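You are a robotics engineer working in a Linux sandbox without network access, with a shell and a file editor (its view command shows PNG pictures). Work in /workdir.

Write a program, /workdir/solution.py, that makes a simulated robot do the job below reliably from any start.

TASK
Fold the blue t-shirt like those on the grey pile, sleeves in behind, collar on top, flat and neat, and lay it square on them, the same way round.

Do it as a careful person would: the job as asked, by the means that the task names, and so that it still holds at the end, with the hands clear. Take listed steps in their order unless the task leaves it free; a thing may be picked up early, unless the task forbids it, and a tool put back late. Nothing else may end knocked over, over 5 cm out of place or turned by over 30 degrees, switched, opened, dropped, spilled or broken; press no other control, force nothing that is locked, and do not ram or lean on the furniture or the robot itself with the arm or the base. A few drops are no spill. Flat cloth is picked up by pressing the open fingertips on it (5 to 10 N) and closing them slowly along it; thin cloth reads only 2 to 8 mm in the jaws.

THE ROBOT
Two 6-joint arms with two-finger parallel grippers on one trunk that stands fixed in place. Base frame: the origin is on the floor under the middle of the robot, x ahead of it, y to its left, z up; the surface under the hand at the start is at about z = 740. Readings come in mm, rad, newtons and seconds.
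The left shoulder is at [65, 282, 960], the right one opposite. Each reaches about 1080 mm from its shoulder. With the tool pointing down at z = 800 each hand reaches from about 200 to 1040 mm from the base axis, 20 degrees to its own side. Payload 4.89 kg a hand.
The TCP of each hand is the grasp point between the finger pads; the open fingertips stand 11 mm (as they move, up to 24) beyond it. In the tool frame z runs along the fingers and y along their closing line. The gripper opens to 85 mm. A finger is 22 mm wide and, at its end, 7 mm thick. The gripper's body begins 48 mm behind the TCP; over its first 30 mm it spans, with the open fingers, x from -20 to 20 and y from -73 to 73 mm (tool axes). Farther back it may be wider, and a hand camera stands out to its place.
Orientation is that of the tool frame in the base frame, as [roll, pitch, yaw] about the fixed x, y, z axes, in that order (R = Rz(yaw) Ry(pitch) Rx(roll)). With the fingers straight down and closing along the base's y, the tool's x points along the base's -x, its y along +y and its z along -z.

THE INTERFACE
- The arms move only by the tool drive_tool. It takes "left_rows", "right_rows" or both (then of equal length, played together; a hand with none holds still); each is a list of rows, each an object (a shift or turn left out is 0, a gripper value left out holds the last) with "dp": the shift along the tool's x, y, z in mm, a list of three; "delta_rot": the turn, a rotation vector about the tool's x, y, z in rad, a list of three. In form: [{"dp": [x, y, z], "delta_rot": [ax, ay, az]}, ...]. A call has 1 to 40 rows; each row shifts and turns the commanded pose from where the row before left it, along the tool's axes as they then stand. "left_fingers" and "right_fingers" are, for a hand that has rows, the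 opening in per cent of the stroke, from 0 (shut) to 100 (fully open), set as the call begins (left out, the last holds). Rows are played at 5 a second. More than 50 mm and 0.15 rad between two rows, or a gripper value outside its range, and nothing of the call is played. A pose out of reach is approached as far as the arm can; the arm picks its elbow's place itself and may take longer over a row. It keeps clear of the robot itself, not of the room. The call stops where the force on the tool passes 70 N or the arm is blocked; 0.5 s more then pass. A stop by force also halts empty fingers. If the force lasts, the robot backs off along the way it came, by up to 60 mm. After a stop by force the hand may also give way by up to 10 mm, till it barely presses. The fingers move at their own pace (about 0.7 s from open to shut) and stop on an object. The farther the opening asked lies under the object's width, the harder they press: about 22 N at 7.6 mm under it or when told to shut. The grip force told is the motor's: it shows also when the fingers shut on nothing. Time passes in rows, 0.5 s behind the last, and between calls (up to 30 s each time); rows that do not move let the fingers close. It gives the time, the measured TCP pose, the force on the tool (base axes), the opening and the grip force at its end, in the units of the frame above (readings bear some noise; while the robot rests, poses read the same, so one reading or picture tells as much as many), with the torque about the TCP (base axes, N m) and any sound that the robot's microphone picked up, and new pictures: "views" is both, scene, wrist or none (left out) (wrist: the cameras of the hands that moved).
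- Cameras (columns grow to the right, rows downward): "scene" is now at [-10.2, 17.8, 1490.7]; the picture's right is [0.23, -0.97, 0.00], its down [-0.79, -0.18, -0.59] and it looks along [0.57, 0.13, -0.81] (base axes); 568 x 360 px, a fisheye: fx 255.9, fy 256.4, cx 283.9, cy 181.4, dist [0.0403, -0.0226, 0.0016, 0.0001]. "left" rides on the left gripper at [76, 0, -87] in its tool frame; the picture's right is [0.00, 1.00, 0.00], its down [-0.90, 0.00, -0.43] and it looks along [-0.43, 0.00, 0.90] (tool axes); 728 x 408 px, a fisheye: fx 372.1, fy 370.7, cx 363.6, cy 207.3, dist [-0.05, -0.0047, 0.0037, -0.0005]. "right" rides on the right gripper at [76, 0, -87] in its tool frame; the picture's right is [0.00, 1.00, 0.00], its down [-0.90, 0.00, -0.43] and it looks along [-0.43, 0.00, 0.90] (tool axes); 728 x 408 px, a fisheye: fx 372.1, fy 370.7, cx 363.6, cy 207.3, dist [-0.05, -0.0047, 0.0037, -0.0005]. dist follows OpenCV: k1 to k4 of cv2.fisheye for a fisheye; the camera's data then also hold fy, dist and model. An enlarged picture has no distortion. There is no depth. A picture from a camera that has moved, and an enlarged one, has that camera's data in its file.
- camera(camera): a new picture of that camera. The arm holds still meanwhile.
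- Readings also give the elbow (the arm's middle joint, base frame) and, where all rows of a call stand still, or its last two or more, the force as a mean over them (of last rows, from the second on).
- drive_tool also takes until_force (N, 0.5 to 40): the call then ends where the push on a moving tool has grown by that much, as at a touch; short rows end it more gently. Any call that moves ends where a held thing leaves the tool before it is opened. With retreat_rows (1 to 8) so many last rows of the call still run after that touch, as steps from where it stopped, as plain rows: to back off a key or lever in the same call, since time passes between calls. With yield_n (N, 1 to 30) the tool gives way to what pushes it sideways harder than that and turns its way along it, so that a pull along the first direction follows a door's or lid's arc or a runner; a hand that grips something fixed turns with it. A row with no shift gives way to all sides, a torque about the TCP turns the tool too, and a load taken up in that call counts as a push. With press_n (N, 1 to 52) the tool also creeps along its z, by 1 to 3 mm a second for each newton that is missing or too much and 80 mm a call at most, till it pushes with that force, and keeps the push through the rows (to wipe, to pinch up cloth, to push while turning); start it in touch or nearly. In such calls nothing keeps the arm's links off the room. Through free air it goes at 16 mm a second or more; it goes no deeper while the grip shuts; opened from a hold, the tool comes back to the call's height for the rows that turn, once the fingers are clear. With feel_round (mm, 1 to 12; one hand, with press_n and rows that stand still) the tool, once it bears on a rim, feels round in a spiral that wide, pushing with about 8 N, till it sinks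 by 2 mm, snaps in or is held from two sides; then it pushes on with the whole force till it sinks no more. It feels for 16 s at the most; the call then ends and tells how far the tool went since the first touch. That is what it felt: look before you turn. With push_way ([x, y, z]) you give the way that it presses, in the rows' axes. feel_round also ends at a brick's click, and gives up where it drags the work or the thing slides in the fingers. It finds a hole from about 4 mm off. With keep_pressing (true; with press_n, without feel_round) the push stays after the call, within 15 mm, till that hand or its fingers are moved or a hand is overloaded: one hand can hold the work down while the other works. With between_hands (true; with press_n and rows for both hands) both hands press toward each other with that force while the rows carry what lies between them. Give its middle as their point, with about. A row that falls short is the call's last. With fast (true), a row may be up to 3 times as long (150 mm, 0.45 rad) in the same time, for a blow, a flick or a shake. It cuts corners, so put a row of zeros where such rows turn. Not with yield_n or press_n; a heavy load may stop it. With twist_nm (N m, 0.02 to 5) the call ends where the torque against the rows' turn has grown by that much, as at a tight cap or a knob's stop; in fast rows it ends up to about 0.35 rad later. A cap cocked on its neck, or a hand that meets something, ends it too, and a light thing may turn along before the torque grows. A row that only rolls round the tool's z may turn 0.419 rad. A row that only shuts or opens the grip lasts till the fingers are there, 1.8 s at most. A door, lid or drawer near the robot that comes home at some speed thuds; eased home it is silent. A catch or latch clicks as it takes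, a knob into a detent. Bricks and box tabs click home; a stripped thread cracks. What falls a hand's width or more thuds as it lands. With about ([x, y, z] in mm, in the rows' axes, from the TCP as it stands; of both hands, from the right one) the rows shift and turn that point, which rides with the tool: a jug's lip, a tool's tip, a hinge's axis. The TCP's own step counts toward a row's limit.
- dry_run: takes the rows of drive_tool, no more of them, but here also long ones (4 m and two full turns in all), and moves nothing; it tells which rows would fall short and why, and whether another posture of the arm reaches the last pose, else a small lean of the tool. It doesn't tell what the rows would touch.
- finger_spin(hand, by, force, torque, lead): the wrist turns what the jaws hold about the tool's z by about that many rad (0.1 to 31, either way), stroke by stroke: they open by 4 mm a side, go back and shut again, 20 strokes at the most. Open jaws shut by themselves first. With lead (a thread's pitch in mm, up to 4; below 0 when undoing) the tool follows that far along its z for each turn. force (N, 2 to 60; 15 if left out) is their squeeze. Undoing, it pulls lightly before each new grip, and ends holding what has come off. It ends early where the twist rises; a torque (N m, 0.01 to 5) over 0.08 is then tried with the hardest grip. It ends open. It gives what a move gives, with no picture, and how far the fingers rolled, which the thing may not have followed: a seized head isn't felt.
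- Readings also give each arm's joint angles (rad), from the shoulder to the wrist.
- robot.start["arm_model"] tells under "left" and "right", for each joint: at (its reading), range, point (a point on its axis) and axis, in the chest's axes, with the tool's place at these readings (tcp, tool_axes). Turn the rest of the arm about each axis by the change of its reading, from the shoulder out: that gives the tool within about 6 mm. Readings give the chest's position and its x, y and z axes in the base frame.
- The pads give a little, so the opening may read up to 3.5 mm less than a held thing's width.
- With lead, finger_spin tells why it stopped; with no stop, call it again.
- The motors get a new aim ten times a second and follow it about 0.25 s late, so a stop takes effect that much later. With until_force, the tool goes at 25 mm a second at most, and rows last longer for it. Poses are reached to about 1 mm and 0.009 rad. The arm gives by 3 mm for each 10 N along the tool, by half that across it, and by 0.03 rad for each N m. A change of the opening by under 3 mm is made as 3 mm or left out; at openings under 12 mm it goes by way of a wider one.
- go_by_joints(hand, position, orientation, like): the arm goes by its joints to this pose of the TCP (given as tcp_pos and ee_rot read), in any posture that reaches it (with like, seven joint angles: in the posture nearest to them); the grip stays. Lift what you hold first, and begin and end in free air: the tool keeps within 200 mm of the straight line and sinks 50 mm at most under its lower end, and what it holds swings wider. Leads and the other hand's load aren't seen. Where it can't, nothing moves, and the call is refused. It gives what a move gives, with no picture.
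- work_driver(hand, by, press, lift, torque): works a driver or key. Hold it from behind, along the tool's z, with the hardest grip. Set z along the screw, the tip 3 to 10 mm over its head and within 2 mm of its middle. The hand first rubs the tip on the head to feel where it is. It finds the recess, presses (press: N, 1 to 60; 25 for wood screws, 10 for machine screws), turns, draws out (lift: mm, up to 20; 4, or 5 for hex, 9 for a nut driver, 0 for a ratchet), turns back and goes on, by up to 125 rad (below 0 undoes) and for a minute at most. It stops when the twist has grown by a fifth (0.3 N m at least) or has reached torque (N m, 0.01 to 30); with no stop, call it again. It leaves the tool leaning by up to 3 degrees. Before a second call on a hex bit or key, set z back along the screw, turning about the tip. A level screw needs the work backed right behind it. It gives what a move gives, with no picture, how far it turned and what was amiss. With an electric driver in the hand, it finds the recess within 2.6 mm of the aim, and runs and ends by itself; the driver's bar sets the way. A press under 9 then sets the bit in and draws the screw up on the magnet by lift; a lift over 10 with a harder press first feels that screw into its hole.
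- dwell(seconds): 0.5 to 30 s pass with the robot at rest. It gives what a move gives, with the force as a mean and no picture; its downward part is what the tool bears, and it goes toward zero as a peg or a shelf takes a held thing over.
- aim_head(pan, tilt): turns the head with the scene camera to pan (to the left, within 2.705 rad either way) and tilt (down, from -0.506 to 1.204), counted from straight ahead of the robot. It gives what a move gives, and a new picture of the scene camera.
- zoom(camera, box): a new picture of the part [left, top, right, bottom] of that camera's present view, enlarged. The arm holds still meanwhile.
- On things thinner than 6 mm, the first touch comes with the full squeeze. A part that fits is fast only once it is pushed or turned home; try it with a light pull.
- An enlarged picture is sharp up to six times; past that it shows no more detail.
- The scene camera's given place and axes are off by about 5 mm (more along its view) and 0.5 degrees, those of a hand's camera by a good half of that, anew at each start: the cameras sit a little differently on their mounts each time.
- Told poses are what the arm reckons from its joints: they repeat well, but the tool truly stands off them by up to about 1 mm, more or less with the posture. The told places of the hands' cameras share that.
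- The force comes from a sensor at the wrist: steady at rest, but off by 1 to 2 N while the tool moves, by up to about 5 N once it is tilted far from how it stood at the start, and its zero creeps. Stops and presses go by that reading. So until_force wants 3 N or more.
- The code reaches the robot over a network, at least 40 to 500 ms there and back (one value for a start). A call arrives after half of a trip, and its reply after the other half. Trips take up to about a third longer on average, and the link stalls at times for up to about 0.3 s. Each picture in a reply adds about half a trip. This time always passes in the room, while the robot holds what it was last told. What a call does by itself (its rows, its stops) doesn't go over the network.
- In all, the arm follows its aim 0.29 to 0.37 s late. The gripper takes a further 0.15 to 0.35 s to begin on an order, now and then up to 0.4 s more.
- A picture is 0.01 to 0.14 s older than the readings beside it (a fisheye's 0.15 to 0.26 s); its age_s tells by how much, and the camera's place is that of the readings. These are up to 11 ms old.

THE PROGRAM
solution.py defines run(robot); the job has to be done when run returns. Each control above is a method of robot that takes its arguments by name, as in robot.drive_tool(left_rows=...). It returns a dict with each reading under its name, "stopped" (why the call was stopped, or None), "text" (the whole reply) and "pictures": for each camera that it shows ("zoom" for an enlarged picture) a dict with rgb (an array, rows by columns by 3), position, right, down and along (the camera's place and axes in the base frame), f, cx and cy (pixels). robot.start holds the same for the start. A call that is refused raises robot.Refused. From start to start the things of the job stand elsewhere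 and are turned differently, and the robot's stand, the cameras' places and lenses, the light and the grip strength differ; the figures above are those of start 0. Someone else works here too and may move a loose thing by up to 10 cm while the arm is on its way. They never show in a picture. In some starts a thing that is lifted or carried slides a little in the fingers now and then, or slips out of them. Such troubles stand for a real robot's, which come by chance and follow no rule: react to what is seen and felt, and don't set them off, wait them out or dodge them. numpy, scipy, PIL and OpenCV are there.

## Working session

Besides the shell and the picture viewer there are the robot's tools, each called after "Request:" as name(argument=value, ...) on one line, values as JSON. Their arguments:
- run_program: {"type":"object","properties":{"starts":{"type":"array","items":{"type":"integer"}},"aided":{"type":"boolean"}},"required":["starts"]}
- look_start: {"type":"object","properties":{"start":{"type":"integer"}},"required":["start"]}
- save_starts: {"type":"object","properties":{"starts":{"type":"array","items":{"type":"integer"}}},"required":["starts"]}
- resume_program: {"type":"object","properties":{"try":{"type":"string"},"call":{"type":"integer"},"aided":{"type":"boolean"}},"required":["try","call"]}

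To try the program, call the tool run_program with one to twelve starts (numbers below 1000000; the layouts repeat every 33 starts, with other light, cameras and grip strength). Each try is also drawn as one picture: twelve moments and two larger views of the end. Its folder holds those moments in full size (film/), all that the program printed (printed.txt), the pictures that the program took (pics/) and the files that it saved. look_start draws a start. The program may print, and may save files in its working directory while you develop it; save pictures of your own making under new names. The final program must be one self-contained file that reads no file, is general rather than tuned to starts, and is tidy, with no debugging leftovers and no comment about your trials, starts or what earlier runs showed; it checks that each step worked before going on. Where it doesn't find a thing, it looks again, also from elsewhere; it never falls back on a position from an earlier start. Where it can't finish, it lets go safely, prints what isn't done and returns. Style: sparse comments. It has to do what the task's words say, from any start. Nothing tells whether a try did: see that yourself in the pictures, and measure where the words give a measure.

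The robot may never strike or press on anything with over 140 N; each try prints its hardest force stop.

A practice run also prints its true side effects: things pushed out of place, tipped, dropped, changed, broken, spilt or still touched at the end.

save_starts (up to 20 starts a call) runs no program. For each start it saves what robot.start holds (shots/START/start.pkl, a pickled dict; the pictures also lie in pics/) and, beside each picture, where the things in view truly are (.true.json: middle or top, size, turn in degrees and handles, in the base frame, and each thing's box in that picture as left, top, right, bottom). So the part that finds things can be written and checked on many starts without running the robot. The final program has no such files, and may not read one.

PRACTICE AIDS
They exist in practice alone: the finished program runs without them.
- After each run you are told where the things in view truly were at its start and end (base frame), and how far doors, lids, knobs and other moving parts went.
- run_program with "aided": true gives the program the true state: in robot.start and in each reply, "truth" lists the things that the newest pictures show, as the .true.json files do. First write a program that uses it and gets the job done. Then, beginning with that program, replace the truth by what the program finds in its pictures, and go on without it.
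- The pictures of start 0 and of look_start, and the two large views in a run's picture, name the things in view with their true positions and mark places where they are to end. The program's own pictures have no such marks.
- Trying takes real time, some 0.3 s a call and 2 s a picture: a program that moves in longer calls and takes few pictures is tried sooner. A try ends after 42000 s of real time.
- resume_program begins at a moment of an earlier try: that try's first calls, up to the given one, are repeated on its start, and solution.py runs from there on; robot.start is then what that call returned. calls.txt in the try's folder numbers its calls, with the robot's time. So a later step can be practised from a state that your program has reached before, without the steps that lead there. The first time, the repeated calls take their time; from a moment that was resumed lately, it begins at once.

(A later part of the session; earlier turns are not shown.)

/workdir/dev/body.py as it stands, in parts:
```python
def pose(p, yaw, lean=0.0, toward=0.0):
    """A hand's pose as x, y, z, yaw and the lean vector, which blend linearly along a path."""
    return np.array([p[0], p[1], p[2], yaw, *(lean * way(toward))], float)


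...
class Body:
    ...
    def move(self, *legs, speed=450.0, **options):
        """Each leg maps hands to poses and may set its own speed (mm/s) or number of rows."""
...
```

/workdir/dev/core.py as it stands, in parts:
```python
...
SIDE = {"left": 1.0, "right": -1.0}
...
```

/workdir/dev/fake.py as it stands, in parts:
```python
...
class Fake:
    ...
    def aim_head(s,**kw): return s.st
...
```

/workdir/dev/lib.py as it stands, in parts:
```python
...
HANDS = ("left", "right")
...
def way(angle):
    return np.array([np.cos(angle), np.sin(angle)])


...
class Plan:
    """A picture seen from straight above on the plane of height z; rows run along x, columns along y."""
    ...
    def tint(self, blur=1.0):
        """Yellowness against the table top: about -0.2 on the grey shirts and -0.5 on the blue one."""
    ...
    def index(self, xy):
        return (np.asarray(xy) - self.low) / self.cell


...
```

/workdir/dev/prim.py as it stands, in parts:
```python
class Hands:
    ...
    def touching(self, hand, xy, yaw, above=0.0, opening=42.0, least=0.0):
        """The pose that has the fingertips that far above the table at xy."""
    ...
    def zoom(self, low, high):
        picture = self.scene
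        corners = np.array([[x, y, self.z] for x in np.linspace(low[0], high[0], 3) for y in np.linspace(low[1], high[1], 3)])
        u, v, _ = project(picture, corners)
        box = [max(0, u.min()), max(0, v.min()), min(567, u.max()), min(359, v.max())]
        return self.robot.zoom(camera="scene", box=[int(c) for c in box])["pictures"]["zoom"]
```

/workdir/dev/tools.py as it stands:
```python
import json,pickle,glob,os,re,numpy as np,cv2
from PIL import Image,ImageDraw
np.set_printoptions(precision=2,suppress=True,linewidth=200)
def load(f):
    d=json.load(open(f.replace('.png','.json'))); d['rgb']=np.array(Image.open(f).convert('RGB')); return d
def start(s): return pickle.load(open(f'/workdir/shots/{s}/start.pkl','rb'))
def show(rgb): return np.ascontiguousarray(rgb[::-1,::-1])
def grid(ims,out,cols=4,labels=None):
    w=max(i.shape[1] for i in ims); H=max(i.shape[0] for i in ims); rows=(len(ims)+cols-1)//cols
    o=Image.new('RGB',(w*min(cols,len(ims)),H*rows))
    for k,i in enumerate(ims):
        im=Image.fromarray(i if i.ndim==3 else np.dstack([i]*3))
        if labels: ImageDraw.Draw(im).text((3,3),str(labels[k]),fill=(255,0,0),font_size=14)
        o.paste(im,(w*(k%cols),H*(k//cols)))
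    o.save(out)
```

View /workdir/pics/a.png

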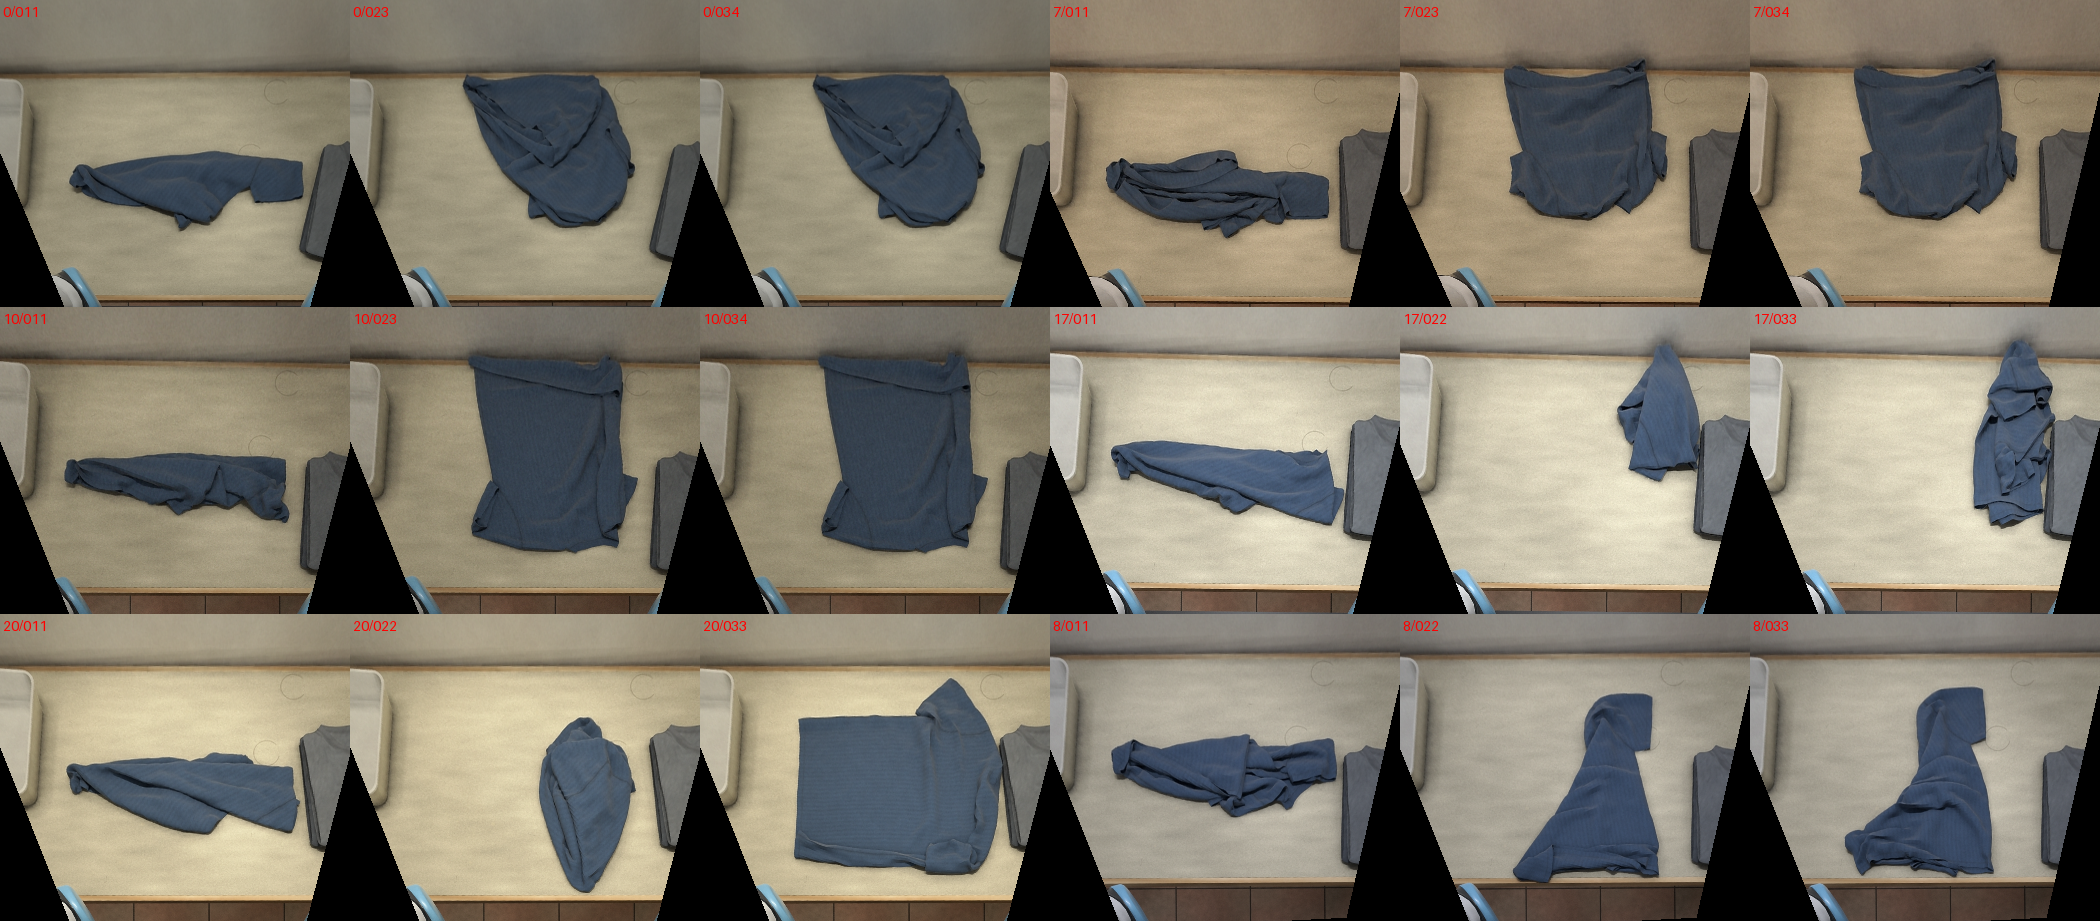

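```bash
cd /workdir; cat > /tmp/g.py <<'E'
import sys; sys.path.insert(0,'/workdir/dev')
from tools import *
from lib import *
st=start(0)
for h in HANDS:
    m=st['arm_model'][h]
    for k in m: print(h,k,np.array(m[k]).round(2).tolist())
ims=[];lab=[]
for s in (24,25,30,2,1,31,5,21):
    st=start(s)
    ims.append(cv2.resize(st['pictures']['scene']['rgb'],None,fx=0.9,fy=0.9)); lab.append(s)
grid(ims,'pics/a.png',4,lab)
E
python3 /tmp/g.py
```

```text
left at [-0.04, 0.14, 0.0, 1.57, 1.71, 1.57, -0.04]
left range [[-2.97, 2.97], [-1.66, 1.95], [0.0, 0.0], [0.03, 2.86], [-1.15, 4.76], [-2.97, 2.97], [-3.05, 3.05]]
left point [[60.0, 420.0, 0.0], [65.1, 282.1, 0.0], [65.1, 282.1, 0.0], [121.5, 415.3, 420.6], [509.4, 429.7, 365.7], [514.1, 302.8, 365.7], [614.0, 306.4, 265.7]]
left axis [[0.0, 0.0, -1.0], [-0.04, 1.0, 0.0], [0.0, 0.0, 0.0], [-0.04, 1.0, 0.0], [0.04, -1.0, 0.0], [1.0, 0.04, 0.0], [-0.0, 0.0, 1.0]]Traceback (most recent call last):
  File "/tmp/g.py", line 7, in <module>
    for k in m: print(h,k,np.array(m[k]).round(2).tolist())
                          ~~~~~~~~~~~~~~~~~~~~^^^
numpy._core._exceptions._UFuncOutputCastingError: Cannot cast ufunc 'multiply' output from dtype('float64') to dtype('bool') with casting rule 'same_kind'
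```

View /workdir/pics/a.png

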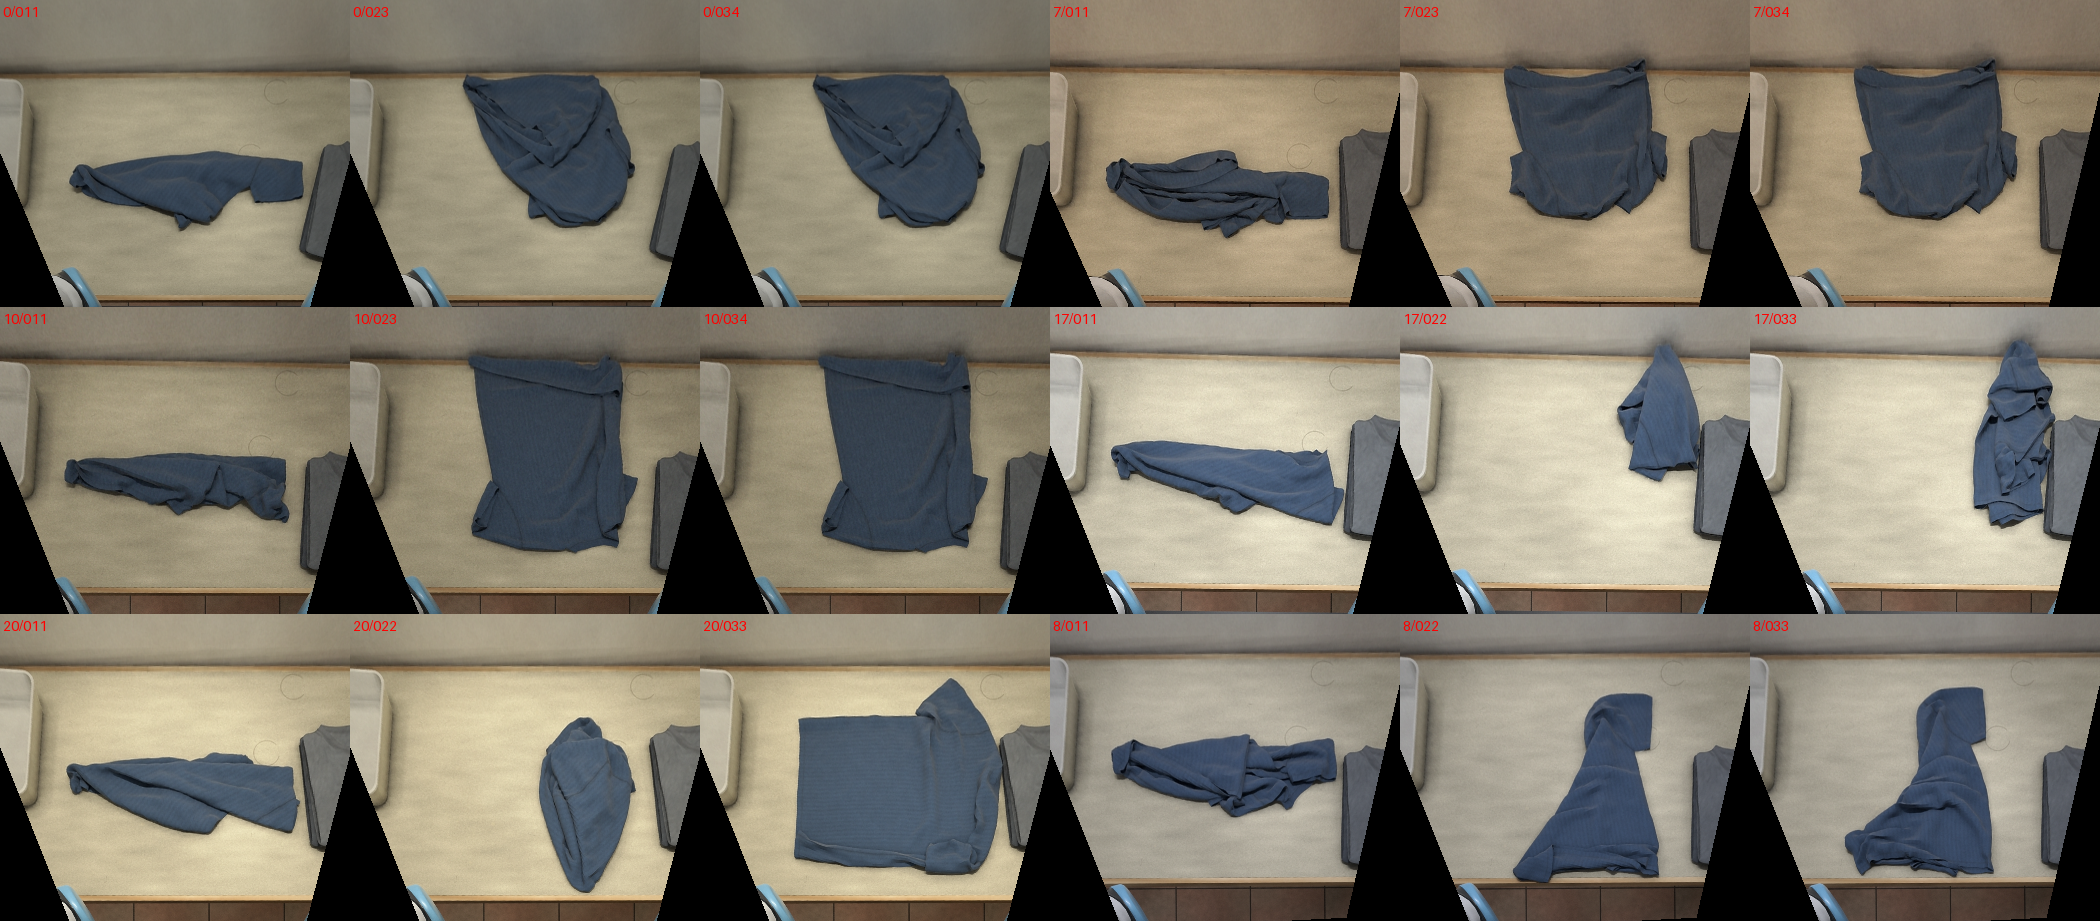

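```bash
cd /workdir; sed -i 's/for k in m: print.*/print(h,{k:m[k] for k in m if k not in ("at","range","axis")})/' /tmp/g.py; python3 /tmp/g.py
```

```text
left {'point': [[60.0, 420.0, 0.0], [65.1, 282.1, 0.0], [65.1, 282.1, 0.0], [121.5, 415.3, 420.6], [509.4, 429.7, 365.7], [514.1, 302.8, 365.7], [614.0, 306.4, 265.7]], 'slides': [False, False, False, False, False, False, False], 'tcp': [614.1, 306.4, 123.6], 'tool_axes': [[-1.0, 0.0001, -0.0001], [0.0001, 1.0, -0.0002], [0.0001, -0.0002, -1.0]]}
right {'point': [[60.0, -420.0, 0.0], [33.1, -284.7, 0.0], [33.1, -284.7, 0.0], [74.9, -409.9, 424.7], [454.0, -334.5, 359.6], [429.3, -210.0, 359.6], [527.3, -190.4, 259.6]], 'slides': [False, False, False, False, False, False, False], 'tcp': [527.3, -190.4, 117.5], 'tool_axes': [[-1.0, 0.0001, 0.0003], [0.0001, 1.0, 0.0004], [-0.0003, 0.0004, -1.0]]}
```

View /workdir/pics/a.png

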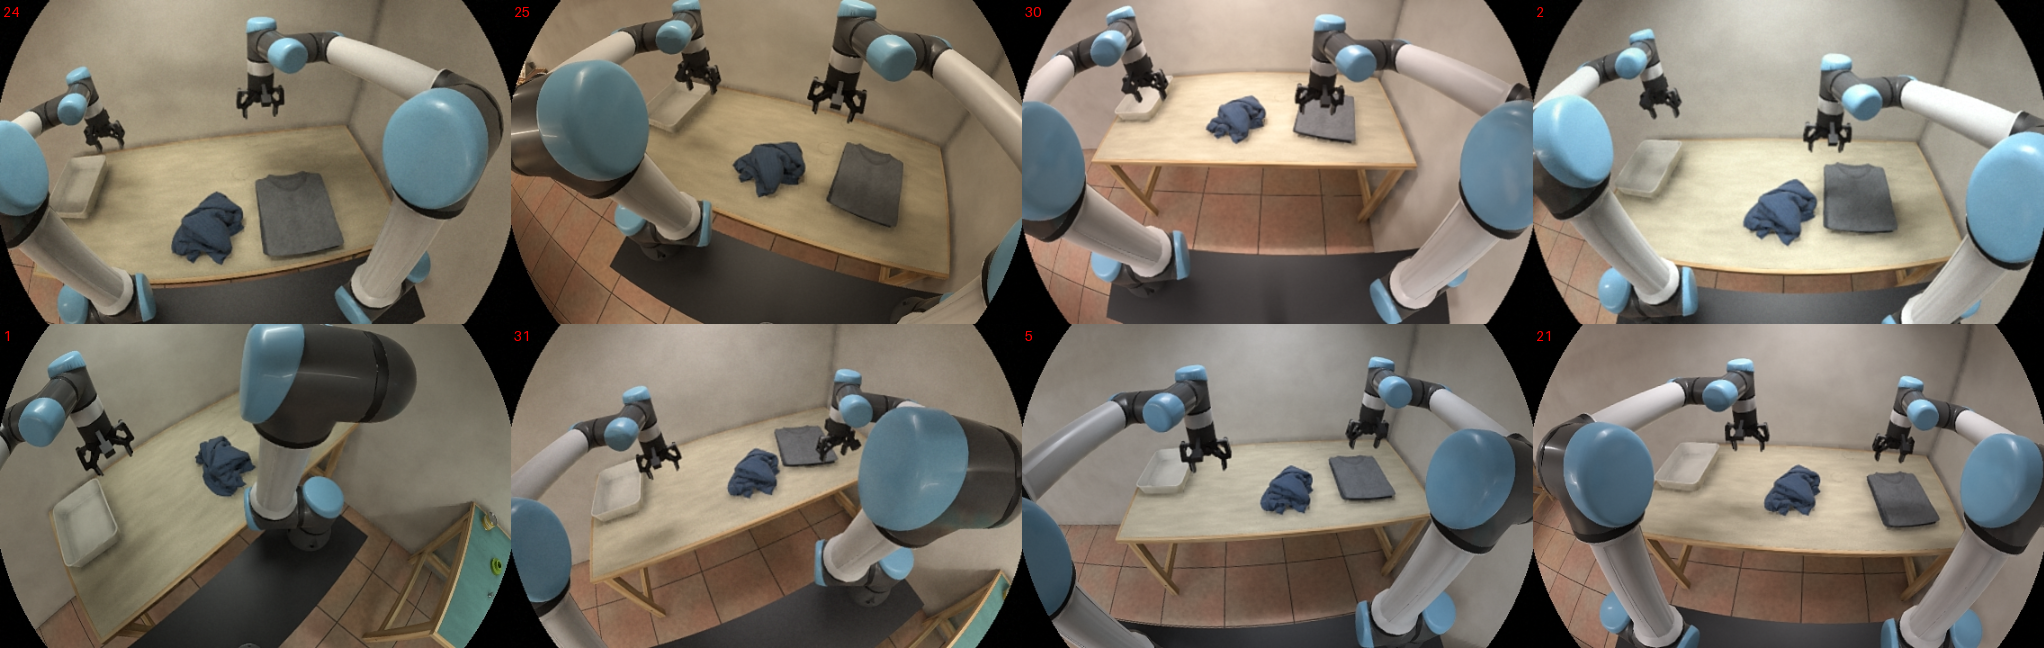

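```bash
cd /workdir/dev; cat > dbg.py <<'E'


import time as _time, pickle as _pickle, glob as _glob, json as _json
np.set_printoptions(precision=2, suppress=True, linewidth=200, legacy='1.25')
_LOG = open('log.txt', 'a')


def log(*a):
    print(*a, file=_LOG, flush=True)


class Spy:
    def __init__(self, robot):
        self._r = robot; self.start = robot.start; self.Refused = robot.Refused; self.n = 0; self.t0 = _time.time(); self.truth = robot.start.get('truth')
    def __getattr__(self, name):
        f = getattr(self._r, name)
        def g(**kw):
            t = _time.time(); r = f(**kw); self.n += 1
            if r.get('truth'): self.truth = r['truth']
            opt = {k: (len(v) if k.endswith('rows') else round(v, 2) if isinstance(v, float) else v) for k, v in kw.items()}
            s = f"#{self.n} {name} {opt} real {_time.time()-t:.0f}/{_time.time()-self.t0:.0f} clock {r.get('clock')}"
            for h in HANDS:
                if h + '_rows' in kw and h + '_tcp_pos' in r:
                    s += f"\n    {h} {r[h+'_tcp_pos']} F {r[h+'_force']} w {r[h+'_gripper_width']} g {r[h+'_finger_force']}"
            for line in r['text'].split('\n'):
                if 'joints allow' in line: continue
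                if ':' not in line[:45] or 'stopped' in line or 'reach' in line or 'sound' in line or 'heard' in line or 'short' in line:
                    if name in ('drive_tool', 'dry_run'): s += '\n    ! ' + line[:300]
            for th in r.get('truth') or []:
                if 'own_corners' in th and name == 'drive_tool':
                    s += f"\n    T {[[int(x) for x in c] for c in th['own_corners']]} neck {[int(x) for x in th['neck']]} open {th['lies_open']} top {th['top_z']}"
            if r.get('pictures'):
                _pickle.dump({'pictures': r['pictures'], 'truth': r.get('truth'), 'state': {k: v for k, v in r.items() if k not in ('pictures', 'truth')}}, open(f'c{self.n:03d}_{name}.pkl', 'wb'))
            log(s)
            return r
        return g
    def shirt(self):
        return [t for t in self.truth if 'blue' in t['name']][0]


def layout_of(start):
    tab = _json.load(open('/workdir/dev/layouts.json'))
    p = np.array(start['left_tcp_pos'] + start['right_tcp_pos'])
    return int(np.argmin([np.linalg.norm(p - np.array(v)) for v in tab]))
E
cat > e4.py <<'E'


def run(robot):
    robot = Spy(robot); H = Hands(robot); b = H.body
    c = robot.shirt()['centre']
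    b.move({h: pose([450, 330 * SIDE[h], 1260], 0.0) for h in HANDS}, speed=600)
    b.state = robot.aim_head(pan=float(np.arctan2(c[1], c[0] + 100)), tilt=0.87); H.scene = b.state['pictures']['scene']
    pile = [q for q in robot.truth if 'folded' in q['name']][0]['centre']
    H.zoom((c[0] - 300, c[1] - 450), (c[0] + 450, c[1] + 550))
    H.zoom((pile[0] - 280, pile[1] - 260), (pile[0] + 280, pile[1] + 260))
    b.move({h: H.touching(h, [c[0], c[1] + 190 * SIDE[h]], SIDE[h] * -1.57, 220) for h in HANDS}, speed=600, views='wrist', left_fingers=50, right_fingers=50)
E
cat core.py body.py vis.py prim.py dbg.py e4.py > ../solution.py; python3 fake.py 0 1 5 25 31; cat log.txt | tail -3; rm -f log.txt c0*.pkl
```

```text
START 0
START 1
START 5
    ! 
    T [[652, -100, 742], [729, -129, 742], [757, -219, 741], [702, -25, 741]] neck [894, -169, 742] open 0.14 top 852.0
#2 aim_head {'pan': -0.17, 'tilt': 0.87} real 0/0 clock 1.5Traceback (most recent call last):
  File "/workdir/dev/fake.py", line 31, in <module>
    for n in sys.argv[1:]: print('START',n); S.run(Fake(int(n)))
                                             ~~~~~^^^^^^^^^^^^^^
  File "/workdir/solution.py", line 342, in run
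    pile = [q for q in robot.truth if 'folded' in q['name']][0]['centre']
           ~~~~~~~~~~~~~~~~~~~~~~~~~~~~~~~~~~~~~~~~~~~~~~~~~^^^
IndexError: list index out of range
```

```bash
cd /workdir/dev; sed -i "s/pile = \[q for q in robot.truth if 'folded' in q\['name'\]\]\[0\]\['centre'\]/pile = ([q['centre'] for q in robot.truth if 'folded' in q['name']] + [[c[0], c[1] - 420]])[0]/" e4.py; cat core.py body.py vis.py prim.py dbg.py e4.py > ../solution.py; python3 fake.py 0 1 5 25 31 30 24; rm -f log.txt c0*.pkl
```

```text
START 0
START 1
START 5
START 25
START 31
START 30
START 24
```

Request:
run_program(starts=[0,1,2,3,4,5,6,7,8,9,10], aided=true)

```text
start 0: the program ran to its end; ended at 5 s after 5 calls; force stops 0; side effects: none; picture: runs/007_start0/film.png
truly, at the start (base frame, mm): blue work t-shirt middle [500.0, 47.0, 779.0], its own corners (two of the hem, then the upper outer ends) [[369.0, 63.0, 742.0], [451.0, 56.0, 742.0], [502.0, -23.0, 741.0], [397.0, 149.0, 741.0]], the middle of its top edge [621.0, 62.0, 742.0], 14% lying open; folded work t-shirt middle [472.0, -472.0, 769.0], turned -101.0 degrees; folded work t-shirt middle [488.0, -469.0, 749.0], turned -104.0 degrees
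truly, at the end (base frame, mm): blue work t-shirt middle [500.0, 47.0, 779.0], its own corners (two of the hem, then the upper outer ends) [[369.0, 63.0, 742.0], [451.0, 56.0, 742.0], [502.0, -23.0, 741.0], [397.0, 149.0, 741.0]], the middle of its top edge [621.0, 62.0, 742.0], 14% lying open; folded work t-shirt middle [472.0, -472.0, 769.0], turned -101.0 degrees; folded work t-shirt middle [488.0, -469.0, 749.0], turned -104.0 degrees

start 1: the program ran to its end; ended at 7 s after 5 calls; force stops 0; side effects: none; picture: runs/007_start1/film.png
truly, at the start (base frame, mm): blue work t-shirt middle [515.0, -427.0, 779.0], its own corners (two of the hem, then the upper outer ends) [[382.0, -427.0, 742.0], [465.0, -424.0, 742.0], [525.0, -496.0, 741.0], [400.0, -338.0, 741.0]], the middle of its top edge [632.0, -397.0, 742.0], 14% lying open; folded work t-shirt middle [514.0, -903.0, 769.0], turned -84.0 degrees; folded work t-shirt middle [529.0, -892.0, 749.0], turned -87.0 degrees
truly, at the end (base frame, mm): blue work t-shirt middle [515.0, -427.0, 779.0], its own corners (two of the hem, then the upper outer ends) [[382.0, -427.0, 742.0], [465.0, -424.0, 742.0], [525.0, -496.0, 741.0], [400.0, -338.0, 741.0]], the middle of its top edge [632.0, -397.0, 742.0], 14% lying open; folded work t-shirt middle [514.0, -903.0, 769.0], turned -84.0 degrees; folded work t-shirt middle [529.0, -892.0, 749.0], turned -87.0 degrees

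start 2: the program ran to its end; ended at 5 s after 5 calls; force stops 0; side effects: none; picture: runs/007_start2/film.png
truly, at the start (base frame, mm): blue work t-shirt middle [486.0, 25.0, 779.0], its own corners (two of the hem, then the upper outer ends) [[378.0, 102.0, 742.0], [447.0, 56.0, 742.0], [454.0, -37.0, 741.0], [444.0, 164.0, 741.0]], the middle of its top edge [599.0, -20.0, 742.0], 14% lying open; folded work t-shirt middle [570.0, -281.0, 769.0], turned -93.0 degrees; folded work t-shirt middle [587.0, -282.0, 749.0], turned -96.0 degrees; white washing tub middle [685.0, 690.0, 775.0], turned -4.0 degrees
truly, at the end (base frame, mm): blue work t-shirt middle [486.0, 25.0, 779.0], its own corners (two of the hem, then the upper outer ends) [[378.0, 102.0, 742.0], [447.0, 56.0, 742.0], [454.0, -37.0, 741.0], [444.0, 164.0, 741.0]], the middle of its top edge [599.0, -20.0, 742.0], 14% lying open; folded work t-shirt middle [570.0, -281.0, 769.0], turned -93.0 degrees; folded work t-shirt middle [587.0, -282.0, 749.0], turned -96.0 degrees

start 3: the program ran to its end; ended at 6 s after 5 calls; force stops 0; side effects: none; picture: runs/007_start3/film.png
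truly, at the start (base frame, mm): blue work t-shirt middle [741.0, 240.0, 779.0], its own corners (two of the hem, then the upper outer ends) [[641.0, 327.0, 742.0], [705.0, 275.0, 742.0], [703.0, 181.0, 741.0], [713.0, 382.0, 741.0]], the middle of its top edge [849.0, 185.0, 742.0], 14% lying open; folded work t-shirt middle [763.0, -230.0, 769.0], turned -88.0 degrees; folded work t-shirt middle [779.0, -224.0, 749.0], turned -90.0 degrees
truly, at the end (base frame, mm): blue work t-shirt middle [741.0, 240.0, 779.0], its own corners (two of the hem, then the upper outer ends) [[641.0, 327.0, 742.0], [705.0, 275.0, 742.0], [703.0, 181.0, 741.0], [713.0, 382.0, 741.0]], the middle of its top edge [849.0, 185.0, 742.0], 14% lying open; folded work t-shirt middle [763.0, -230.0, 769.0], turned -88.0 degrees; folded work t-shirt middle [779.0, -224.0, 749.0], turned -90.0 degrees

start 4: the program ran to its end; ended at 6 s after 5 calls; force stops 0; side effects: none; picture: runs/007_start4/film.png
truly, at the start (base frame, mm): blue work t-shirt middle [672.0, 48.0, 779.0], its own corners (two of the hem, then the upper outer ends) [[545.0, 87.0, 742.0], [625.0, 65.0, 742.0], [662.0, -21.0, 741.0], [588.0, 166.0, 741.0]], the middle of its top edge [794.0, 43.0, 742.0], 14% lying open; folded work t-shirt middle [663.0, -364.0, 769.0], turned -91.0 degrees; folded work t-shirt middle [680.0, -362.0, 749.0], turned -94.0 degrees
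truly, at the end (base frame, mm): blue work t-shirt middle [672.0, 48.0, 779.0], its own corners (two of the hem, then the upper outer ends) [[545.0, 87.0, 742.0], [625.0, 65.0, 742.0], [662.0, -21.0, 741.0], [588.0, 166.0, 741.0]], the middle of its top edge [794.0, 43.0, 742.0], 14% lying open; folded work t-shirt middle [663.0, -364.0, 769.0], turned -91.0 degrees; folded work t-shirt middle [680.0, -362.0, 749.0], turned -94.0 degrees

start 5: the program ran to its end; ended at 8 s after 5 calls; force stops 0; side effects: none; picture: runs/007_start5/film.png
truly, at the start (base frame, mm): blue work t-shirt middle [774.0, -151.0, 779.0], its own corners (two of the hem, then the upper outer ends) [[652.0, -100.0, 742.0], [729.0, -129.0, 742.0], [757.0, -219.0, 741.0], [702.0, -25.0, 741.0]], the middle of its top edge [894.0, -169.0, 742.0], 14% lying open
truly, at the end (base frame, mm): blue work t-shirt middle [774.0, -151.0, 779.0], its own corners (two of the hem, then the upper outer ends) [[652.0, -100.0, 742.0], [729.0, -129.0, 742.0], [757.0, -219.0, 741.0], [702.0, -25.0, 741.0]], the middle of its top edge [894.0, -169.0, 742.0], 14% lying open; folded work t-shirt middle [862.0, -547.0, 769.0], turned -91.0 degrees; folded work t-shirt middle [879.0, -545.0, 749.0], turned -93.0 degrees

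start 6: the program ran to its end; ended at 6 s after 5 calls; force stops 0; side effects: none; picture: runs/007_start6/film.png
truly, at the start (base frame, mm): blue work t-shirt middle [529.0, 138.0, 779.0], its own corners (two of the hem, then the upper outer ends) [[434.0, 231.0, 742.0], [495.0, 175.0, 742.0], [487.0, 82.0, 741.0], [509.0, 282.0, 741.0]], the middle of its top edge [633.0, 77.0, 742.0], 14% lying open; folded work t-shirt middle [510.0, -376.0, 769.0], turned -85.0 degrees; folded work t-shirt middle [525.0, -366.0, 749.0], turned -88.0 degrees
truly, at the end (base frame, mm): blue work t-shirt middle [529.0, 138.0, 779.0], its own corners (two of the hem, then the upper outer ends) [[434.0, 231.0, 742.0], [495.0, 175.0, 742.0], [487.0, 82.0, 741.0], [509.0, 282.0, 741.0]], the middle of its top edge [633.0, 77.0, 742.0], 14% lying open; folded work t-shirt middle [510.0, -376.0, 769.0], turned -85.0 degrees; folded work t-shirt middle [525.0, -366.0, 749.0], turned -88.0 degrees

start 7: the program ran to its end; ended at 7 s after 5 calls; force stops 0; side effects: none; picture: runs/007_start7/film.png
truly, at the start (base frame, mm): blue work t-shirt middle [397.0, 10.0, 779.0], its own corners (two of the hem, then the upper outer ends) [[268.0, 38.0, 742.0], [349.0, 23.0, 742.0], [393.0, -59.0, 741.0], [303.0, 121.0, 741.0]], the middle of its top edge [519.0, 15.0, 742.0], 14% lying open; folded work t-shirt middle [526.0, -414.0, 769.0], turned -87.0 degrees; folded work t-shirt middle [541.0, -406.0, 749.0], turned -89.0 degrees
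truly, at the end (base frame, mm): blue work t-shirt middle [397.0, 10.0, 779.0], its own corners (two of the hem, then the upper outer ends) [[268.0, 38.0, 742.0], [349.0, 23.0, 742.0], [393.0, -59.0, 741.0], [303.0, 121.0, 741.0]], the middle of its top edge [519.0, 15.0, 742.0], 14% lying open; folded work t-shirt middle [526.0, -414.0, 769.0], turned -87.0 degrees; folded work t-shirt middle [541.0, -406.0, 749.0], turned -89.0 degrees

start 8: the program ran to its end; ended at 8 s after 5 calls; force stops 0; side effects: none; picture: runs/007_start8/film.png
truly, at the start (base frame, mm): blue work t-shirt middle [549.0, 87.0, 779.0], its own corners (two of the hem, then the upper outer ends) [[421.0, 123.0, 742.0], [501.0, 103.0, 742.0], [540.0, 18.0, 741.0], [461.0, 203.0, 741.0]], the middle of its top edge [670.0, 85.0, 742.0], 14% lying open; folded work t-shirt middle [515.0, -427.0, 769.0], turned -89.0 degrees; folded work t-shirt middle [532.0, -423.0, 749.0], turned -92.0 degrees
truly, at the end (base frame, mm): blue work t-shirt middle [549.0, 87.0, 779.0], its own corners (two of the hem, then the upper outer ends) [[421.0, 123.0, 742.0], [501.0, 103.0, 742.0], [540.0, 18.0, 741.0], [461.0, 203.0, 741.0]], the middle of its top edge [670.0, 85.0, 742.0], 14% lying open; folded work t-shirt middle [515.0, -427.0, 769.0], turned -89.0 degrees; folded work t-shirt middle [532.0, -423.0, 749.0], turned -92.0 degrees

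start 9: the program ran to its end; ended at 8 s after 5 calls; force stops 0; side effects: none; picture: runs/007_start9/film.png
truly, at the start (base frame, mm): blue work t-shirt middle [654.0, -30.0, 779.0], its own corners (two of the hem, then the upper outer ends) [[547.0, 48.0, 742.0], [615.0, 1.0, 742.0], [622.0, -92.0, 741.0], [613.0, 109.0, 741.0]], the middle of its top edge [767.0, -75.0, 742.0], 14% lying open; folded work t-shirt middle [649.0, -305.0, 769.0], turned -107.0 degrees; folded work t-shirt middle [663.0, -297.0, 749.0], turned -109.0 degrees
truly, at the end (base frame, mm): blue work t-shirt middle [654.0, -30.0, 779.0], its own corners (two of the hem, then the upper outer ends) [[547.0, 48.0, 742.0], [615.0, 1.0, 742.0], [622.0, -92.0, 741.0], [613.0, 109.0, 741.0]], the middle of its top edge [767.0, -75.0, 742.0], 14% lying open; folded work t-shirt middle [649.0, -305.0, 769.0], turned -107.0 degrees; folded work t-shirt middle [663.0, -297.0, 749.0], turned -109.0 degrees

start 10: the program ran to its end; ended at 8 s after 5 calls; force stops 0; side effects: none; picture: runs/007_start10/film.png
truly, at the start (base frame, mm): blue work t-shirt middle [544.0, -75.0, 779.0], its own corners (two of the hem, then the upper outer ends) [[429.0, -8.0, 742.0], [502.0, -47.0, 742.0], [518.0, -140.0, 741.0], [489.0, 60.0, 741.0]], the middle of its top edge [661.0, -108.0, 742.0], 14% lying open; folded work t-shirt middle [478.0, -469.0, 769.0], turned -92.0 degrees; folded work t-shirt middle [494.0, -468.0, 749.0], turned -94.0 degrees
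truly, at the end (base frame, mm): blue work t-shirt middle [544.0, -75.0, 779.0], its own corners (two of the hem, then the upper outer ends) [[429.0, -8.0, 742.0], [502.0, -47.0, 742.0], [518.0, -140.0, 741.0], [489.0, 60.0, 741.0]], the middle of its top edge [661.0, -108.0, 742.0], 14% lying open; folded work t-shirt middle [478.0, -469.0, 769.0], turned -92.0 degrees; folded work t-shirt middle [494.0, -468.0, 749.0], turned -94.0 degrees
```

```bash
cd /workdir; cat >> dev/tools.py <<'E'
XE={s:k for k,v in {200:(0,7,24,32),250:(1,2,6,10,17,20,25),300:(8,11,12,14,18,19,23,26),350:(28,),400:(4,9,16,22,27,29),450:(13,15,21),500:(3,31),550:(5,30)}.items() for s in v}
def calls(run,s,kind='*'):
    return [(int(os.path.basename(f)[1:4]),pickle.load(open(f,'rb'))) for f in sorted(glob.glob(f'/workdir/runs/{run}_start{s}/c[0-9][0-9][0-9]_{kind}.pkl'))]
E
cat > /tmp/g.py <<'E'
import sys; sys.path.insert(0,'/workdir/dev')
from tools import *
from lib import *
ims=[];lab=[]
for s in (0,1,2,3,5,9):
    c=dict(calls('007',s))
    sc=c[2]['pictures']['scene']; m=[t for t in c[2]['truth'] if 'blue' in t['name']][0]['centre']
    P=Plan(sc,(XE[s]-60,m[1]-900),(XE[s]+800,m[1]+900),740,3.)
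    t=P.tint()
    ims+= [show(P.rgb), show(cv2.applyColorMap(np.clip((t+0.3)*500,0,255).astype(np.uint8),cv2.COLORMAP_JET)[...,::-1]), cv2.resize(sc['rgb'],None,fx=.8,fy=.8)]; lab+=[s,s,s]
    print(s,[(t['name'][:5],t['centre'],t.get('yaw'),t.get('size')) for t in c[2]['truth'] if 'tub' in t['name']])
grid(ims,'pics/a.png',3,lab)
E
python3 /tmp/g.py
```

```text
0 []
1 []
2 []
3 []
5 []
9 []
```

View /workdir/pics/a.png

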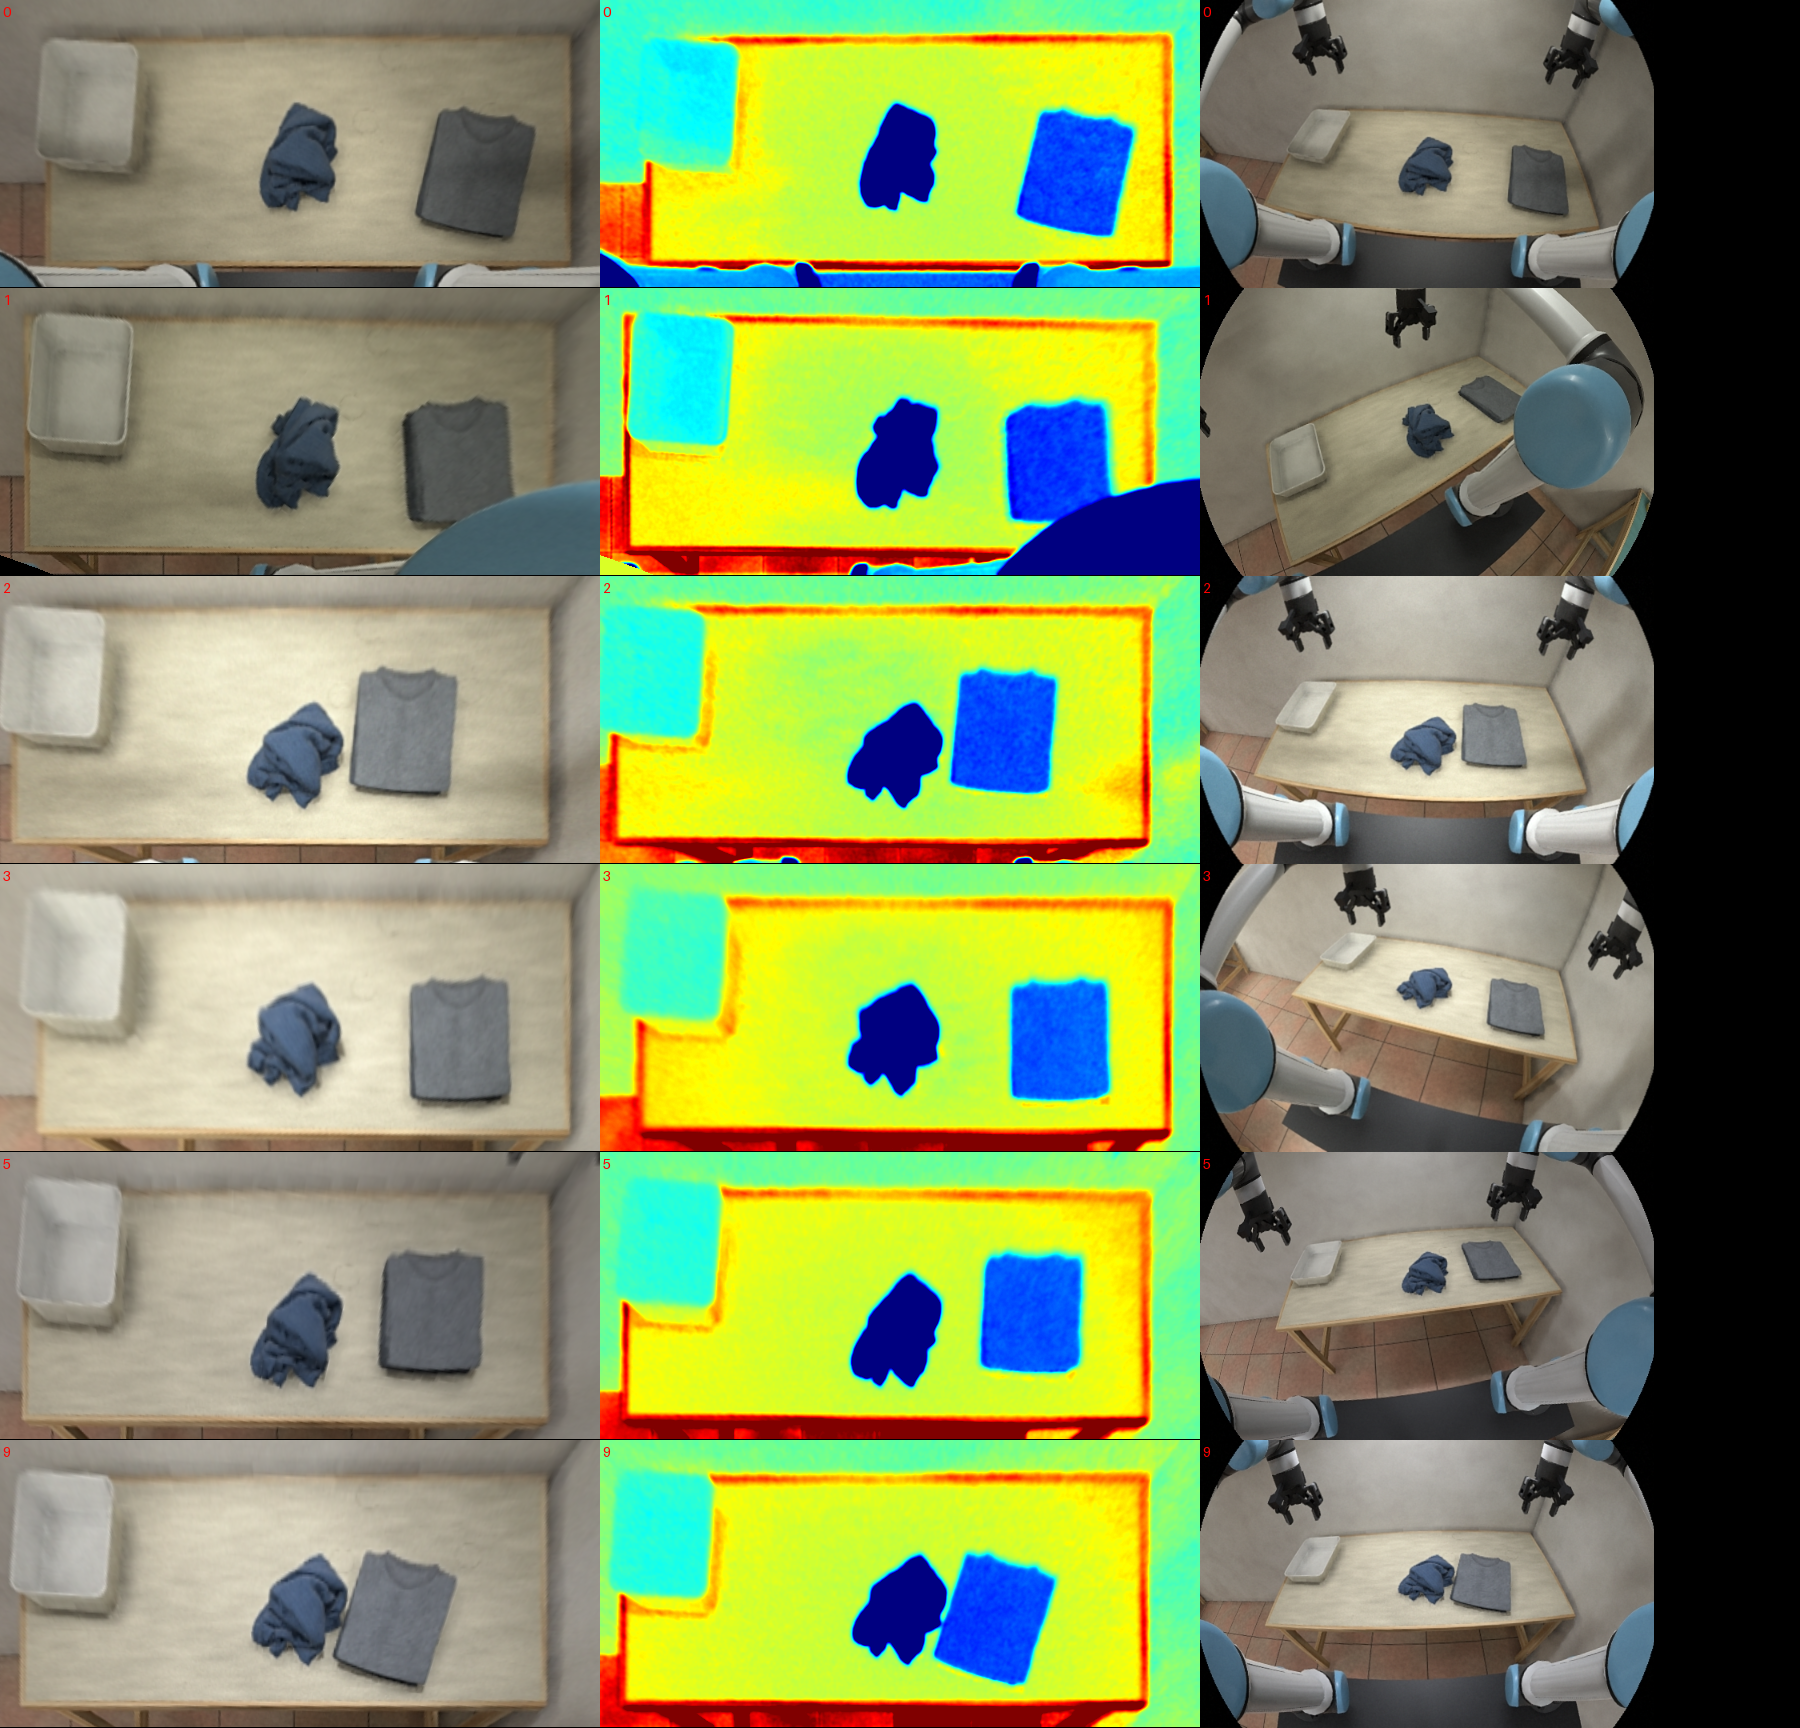

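```bash
cd /workdir; cat > /tmp/g.py <<'E'
import sys; sys.path.insert(0,'/workdir/dev')
from tools import *
from lib import *
ims=[];lab=[]
for s in (0,2,5,9):
    c=dict(calls('007',s))
    z=c[4]['pictures']['zoom']; ps=[t for t in c[2]['truth'] if 'folded' in t['name']]
    m=ps[0]['centre']
    P=Plan(z,(m[0]-280,m[1]-250),(m[0]+280,m[1]+250),779,1.1)
    im=P.rgb.copy()
    for p,col in zip(ps,((255,0,0),(0,255,0))):
        a=np.radians(p['yaw']); u=way(a); v=way(a+np.pi/2)
        q=np.array([np.array(p['centre'][:2])+i*143*u+j*186*v for i,j in ((1,1),(1,-1),(-1,-1),(-1,1))])
        if col[0]: cv2.polylines(im,[P.index(q)[:,::-1].round().astype(np.int32)],True,col,1)
    ims.append(show(im)); lab.append(s)
for s in (0,5):
    c=dict(calls('007',s))
    for h in HANDS:
        ims.append(cv2.resize(c[5]['pictures'][h]['rgb'],None,fx=.62,fy=.62)); lab.append(h)
grid(ims,'pics/a.png',4,lab)
E
python3 /tmp/g.py
```

```text
Traceback (most recent call last):
  File "/tmp/g.py", line 8, in <module>
    m=ps[0]['centre']
      ~~^^^
IndexError: list index out of range
```

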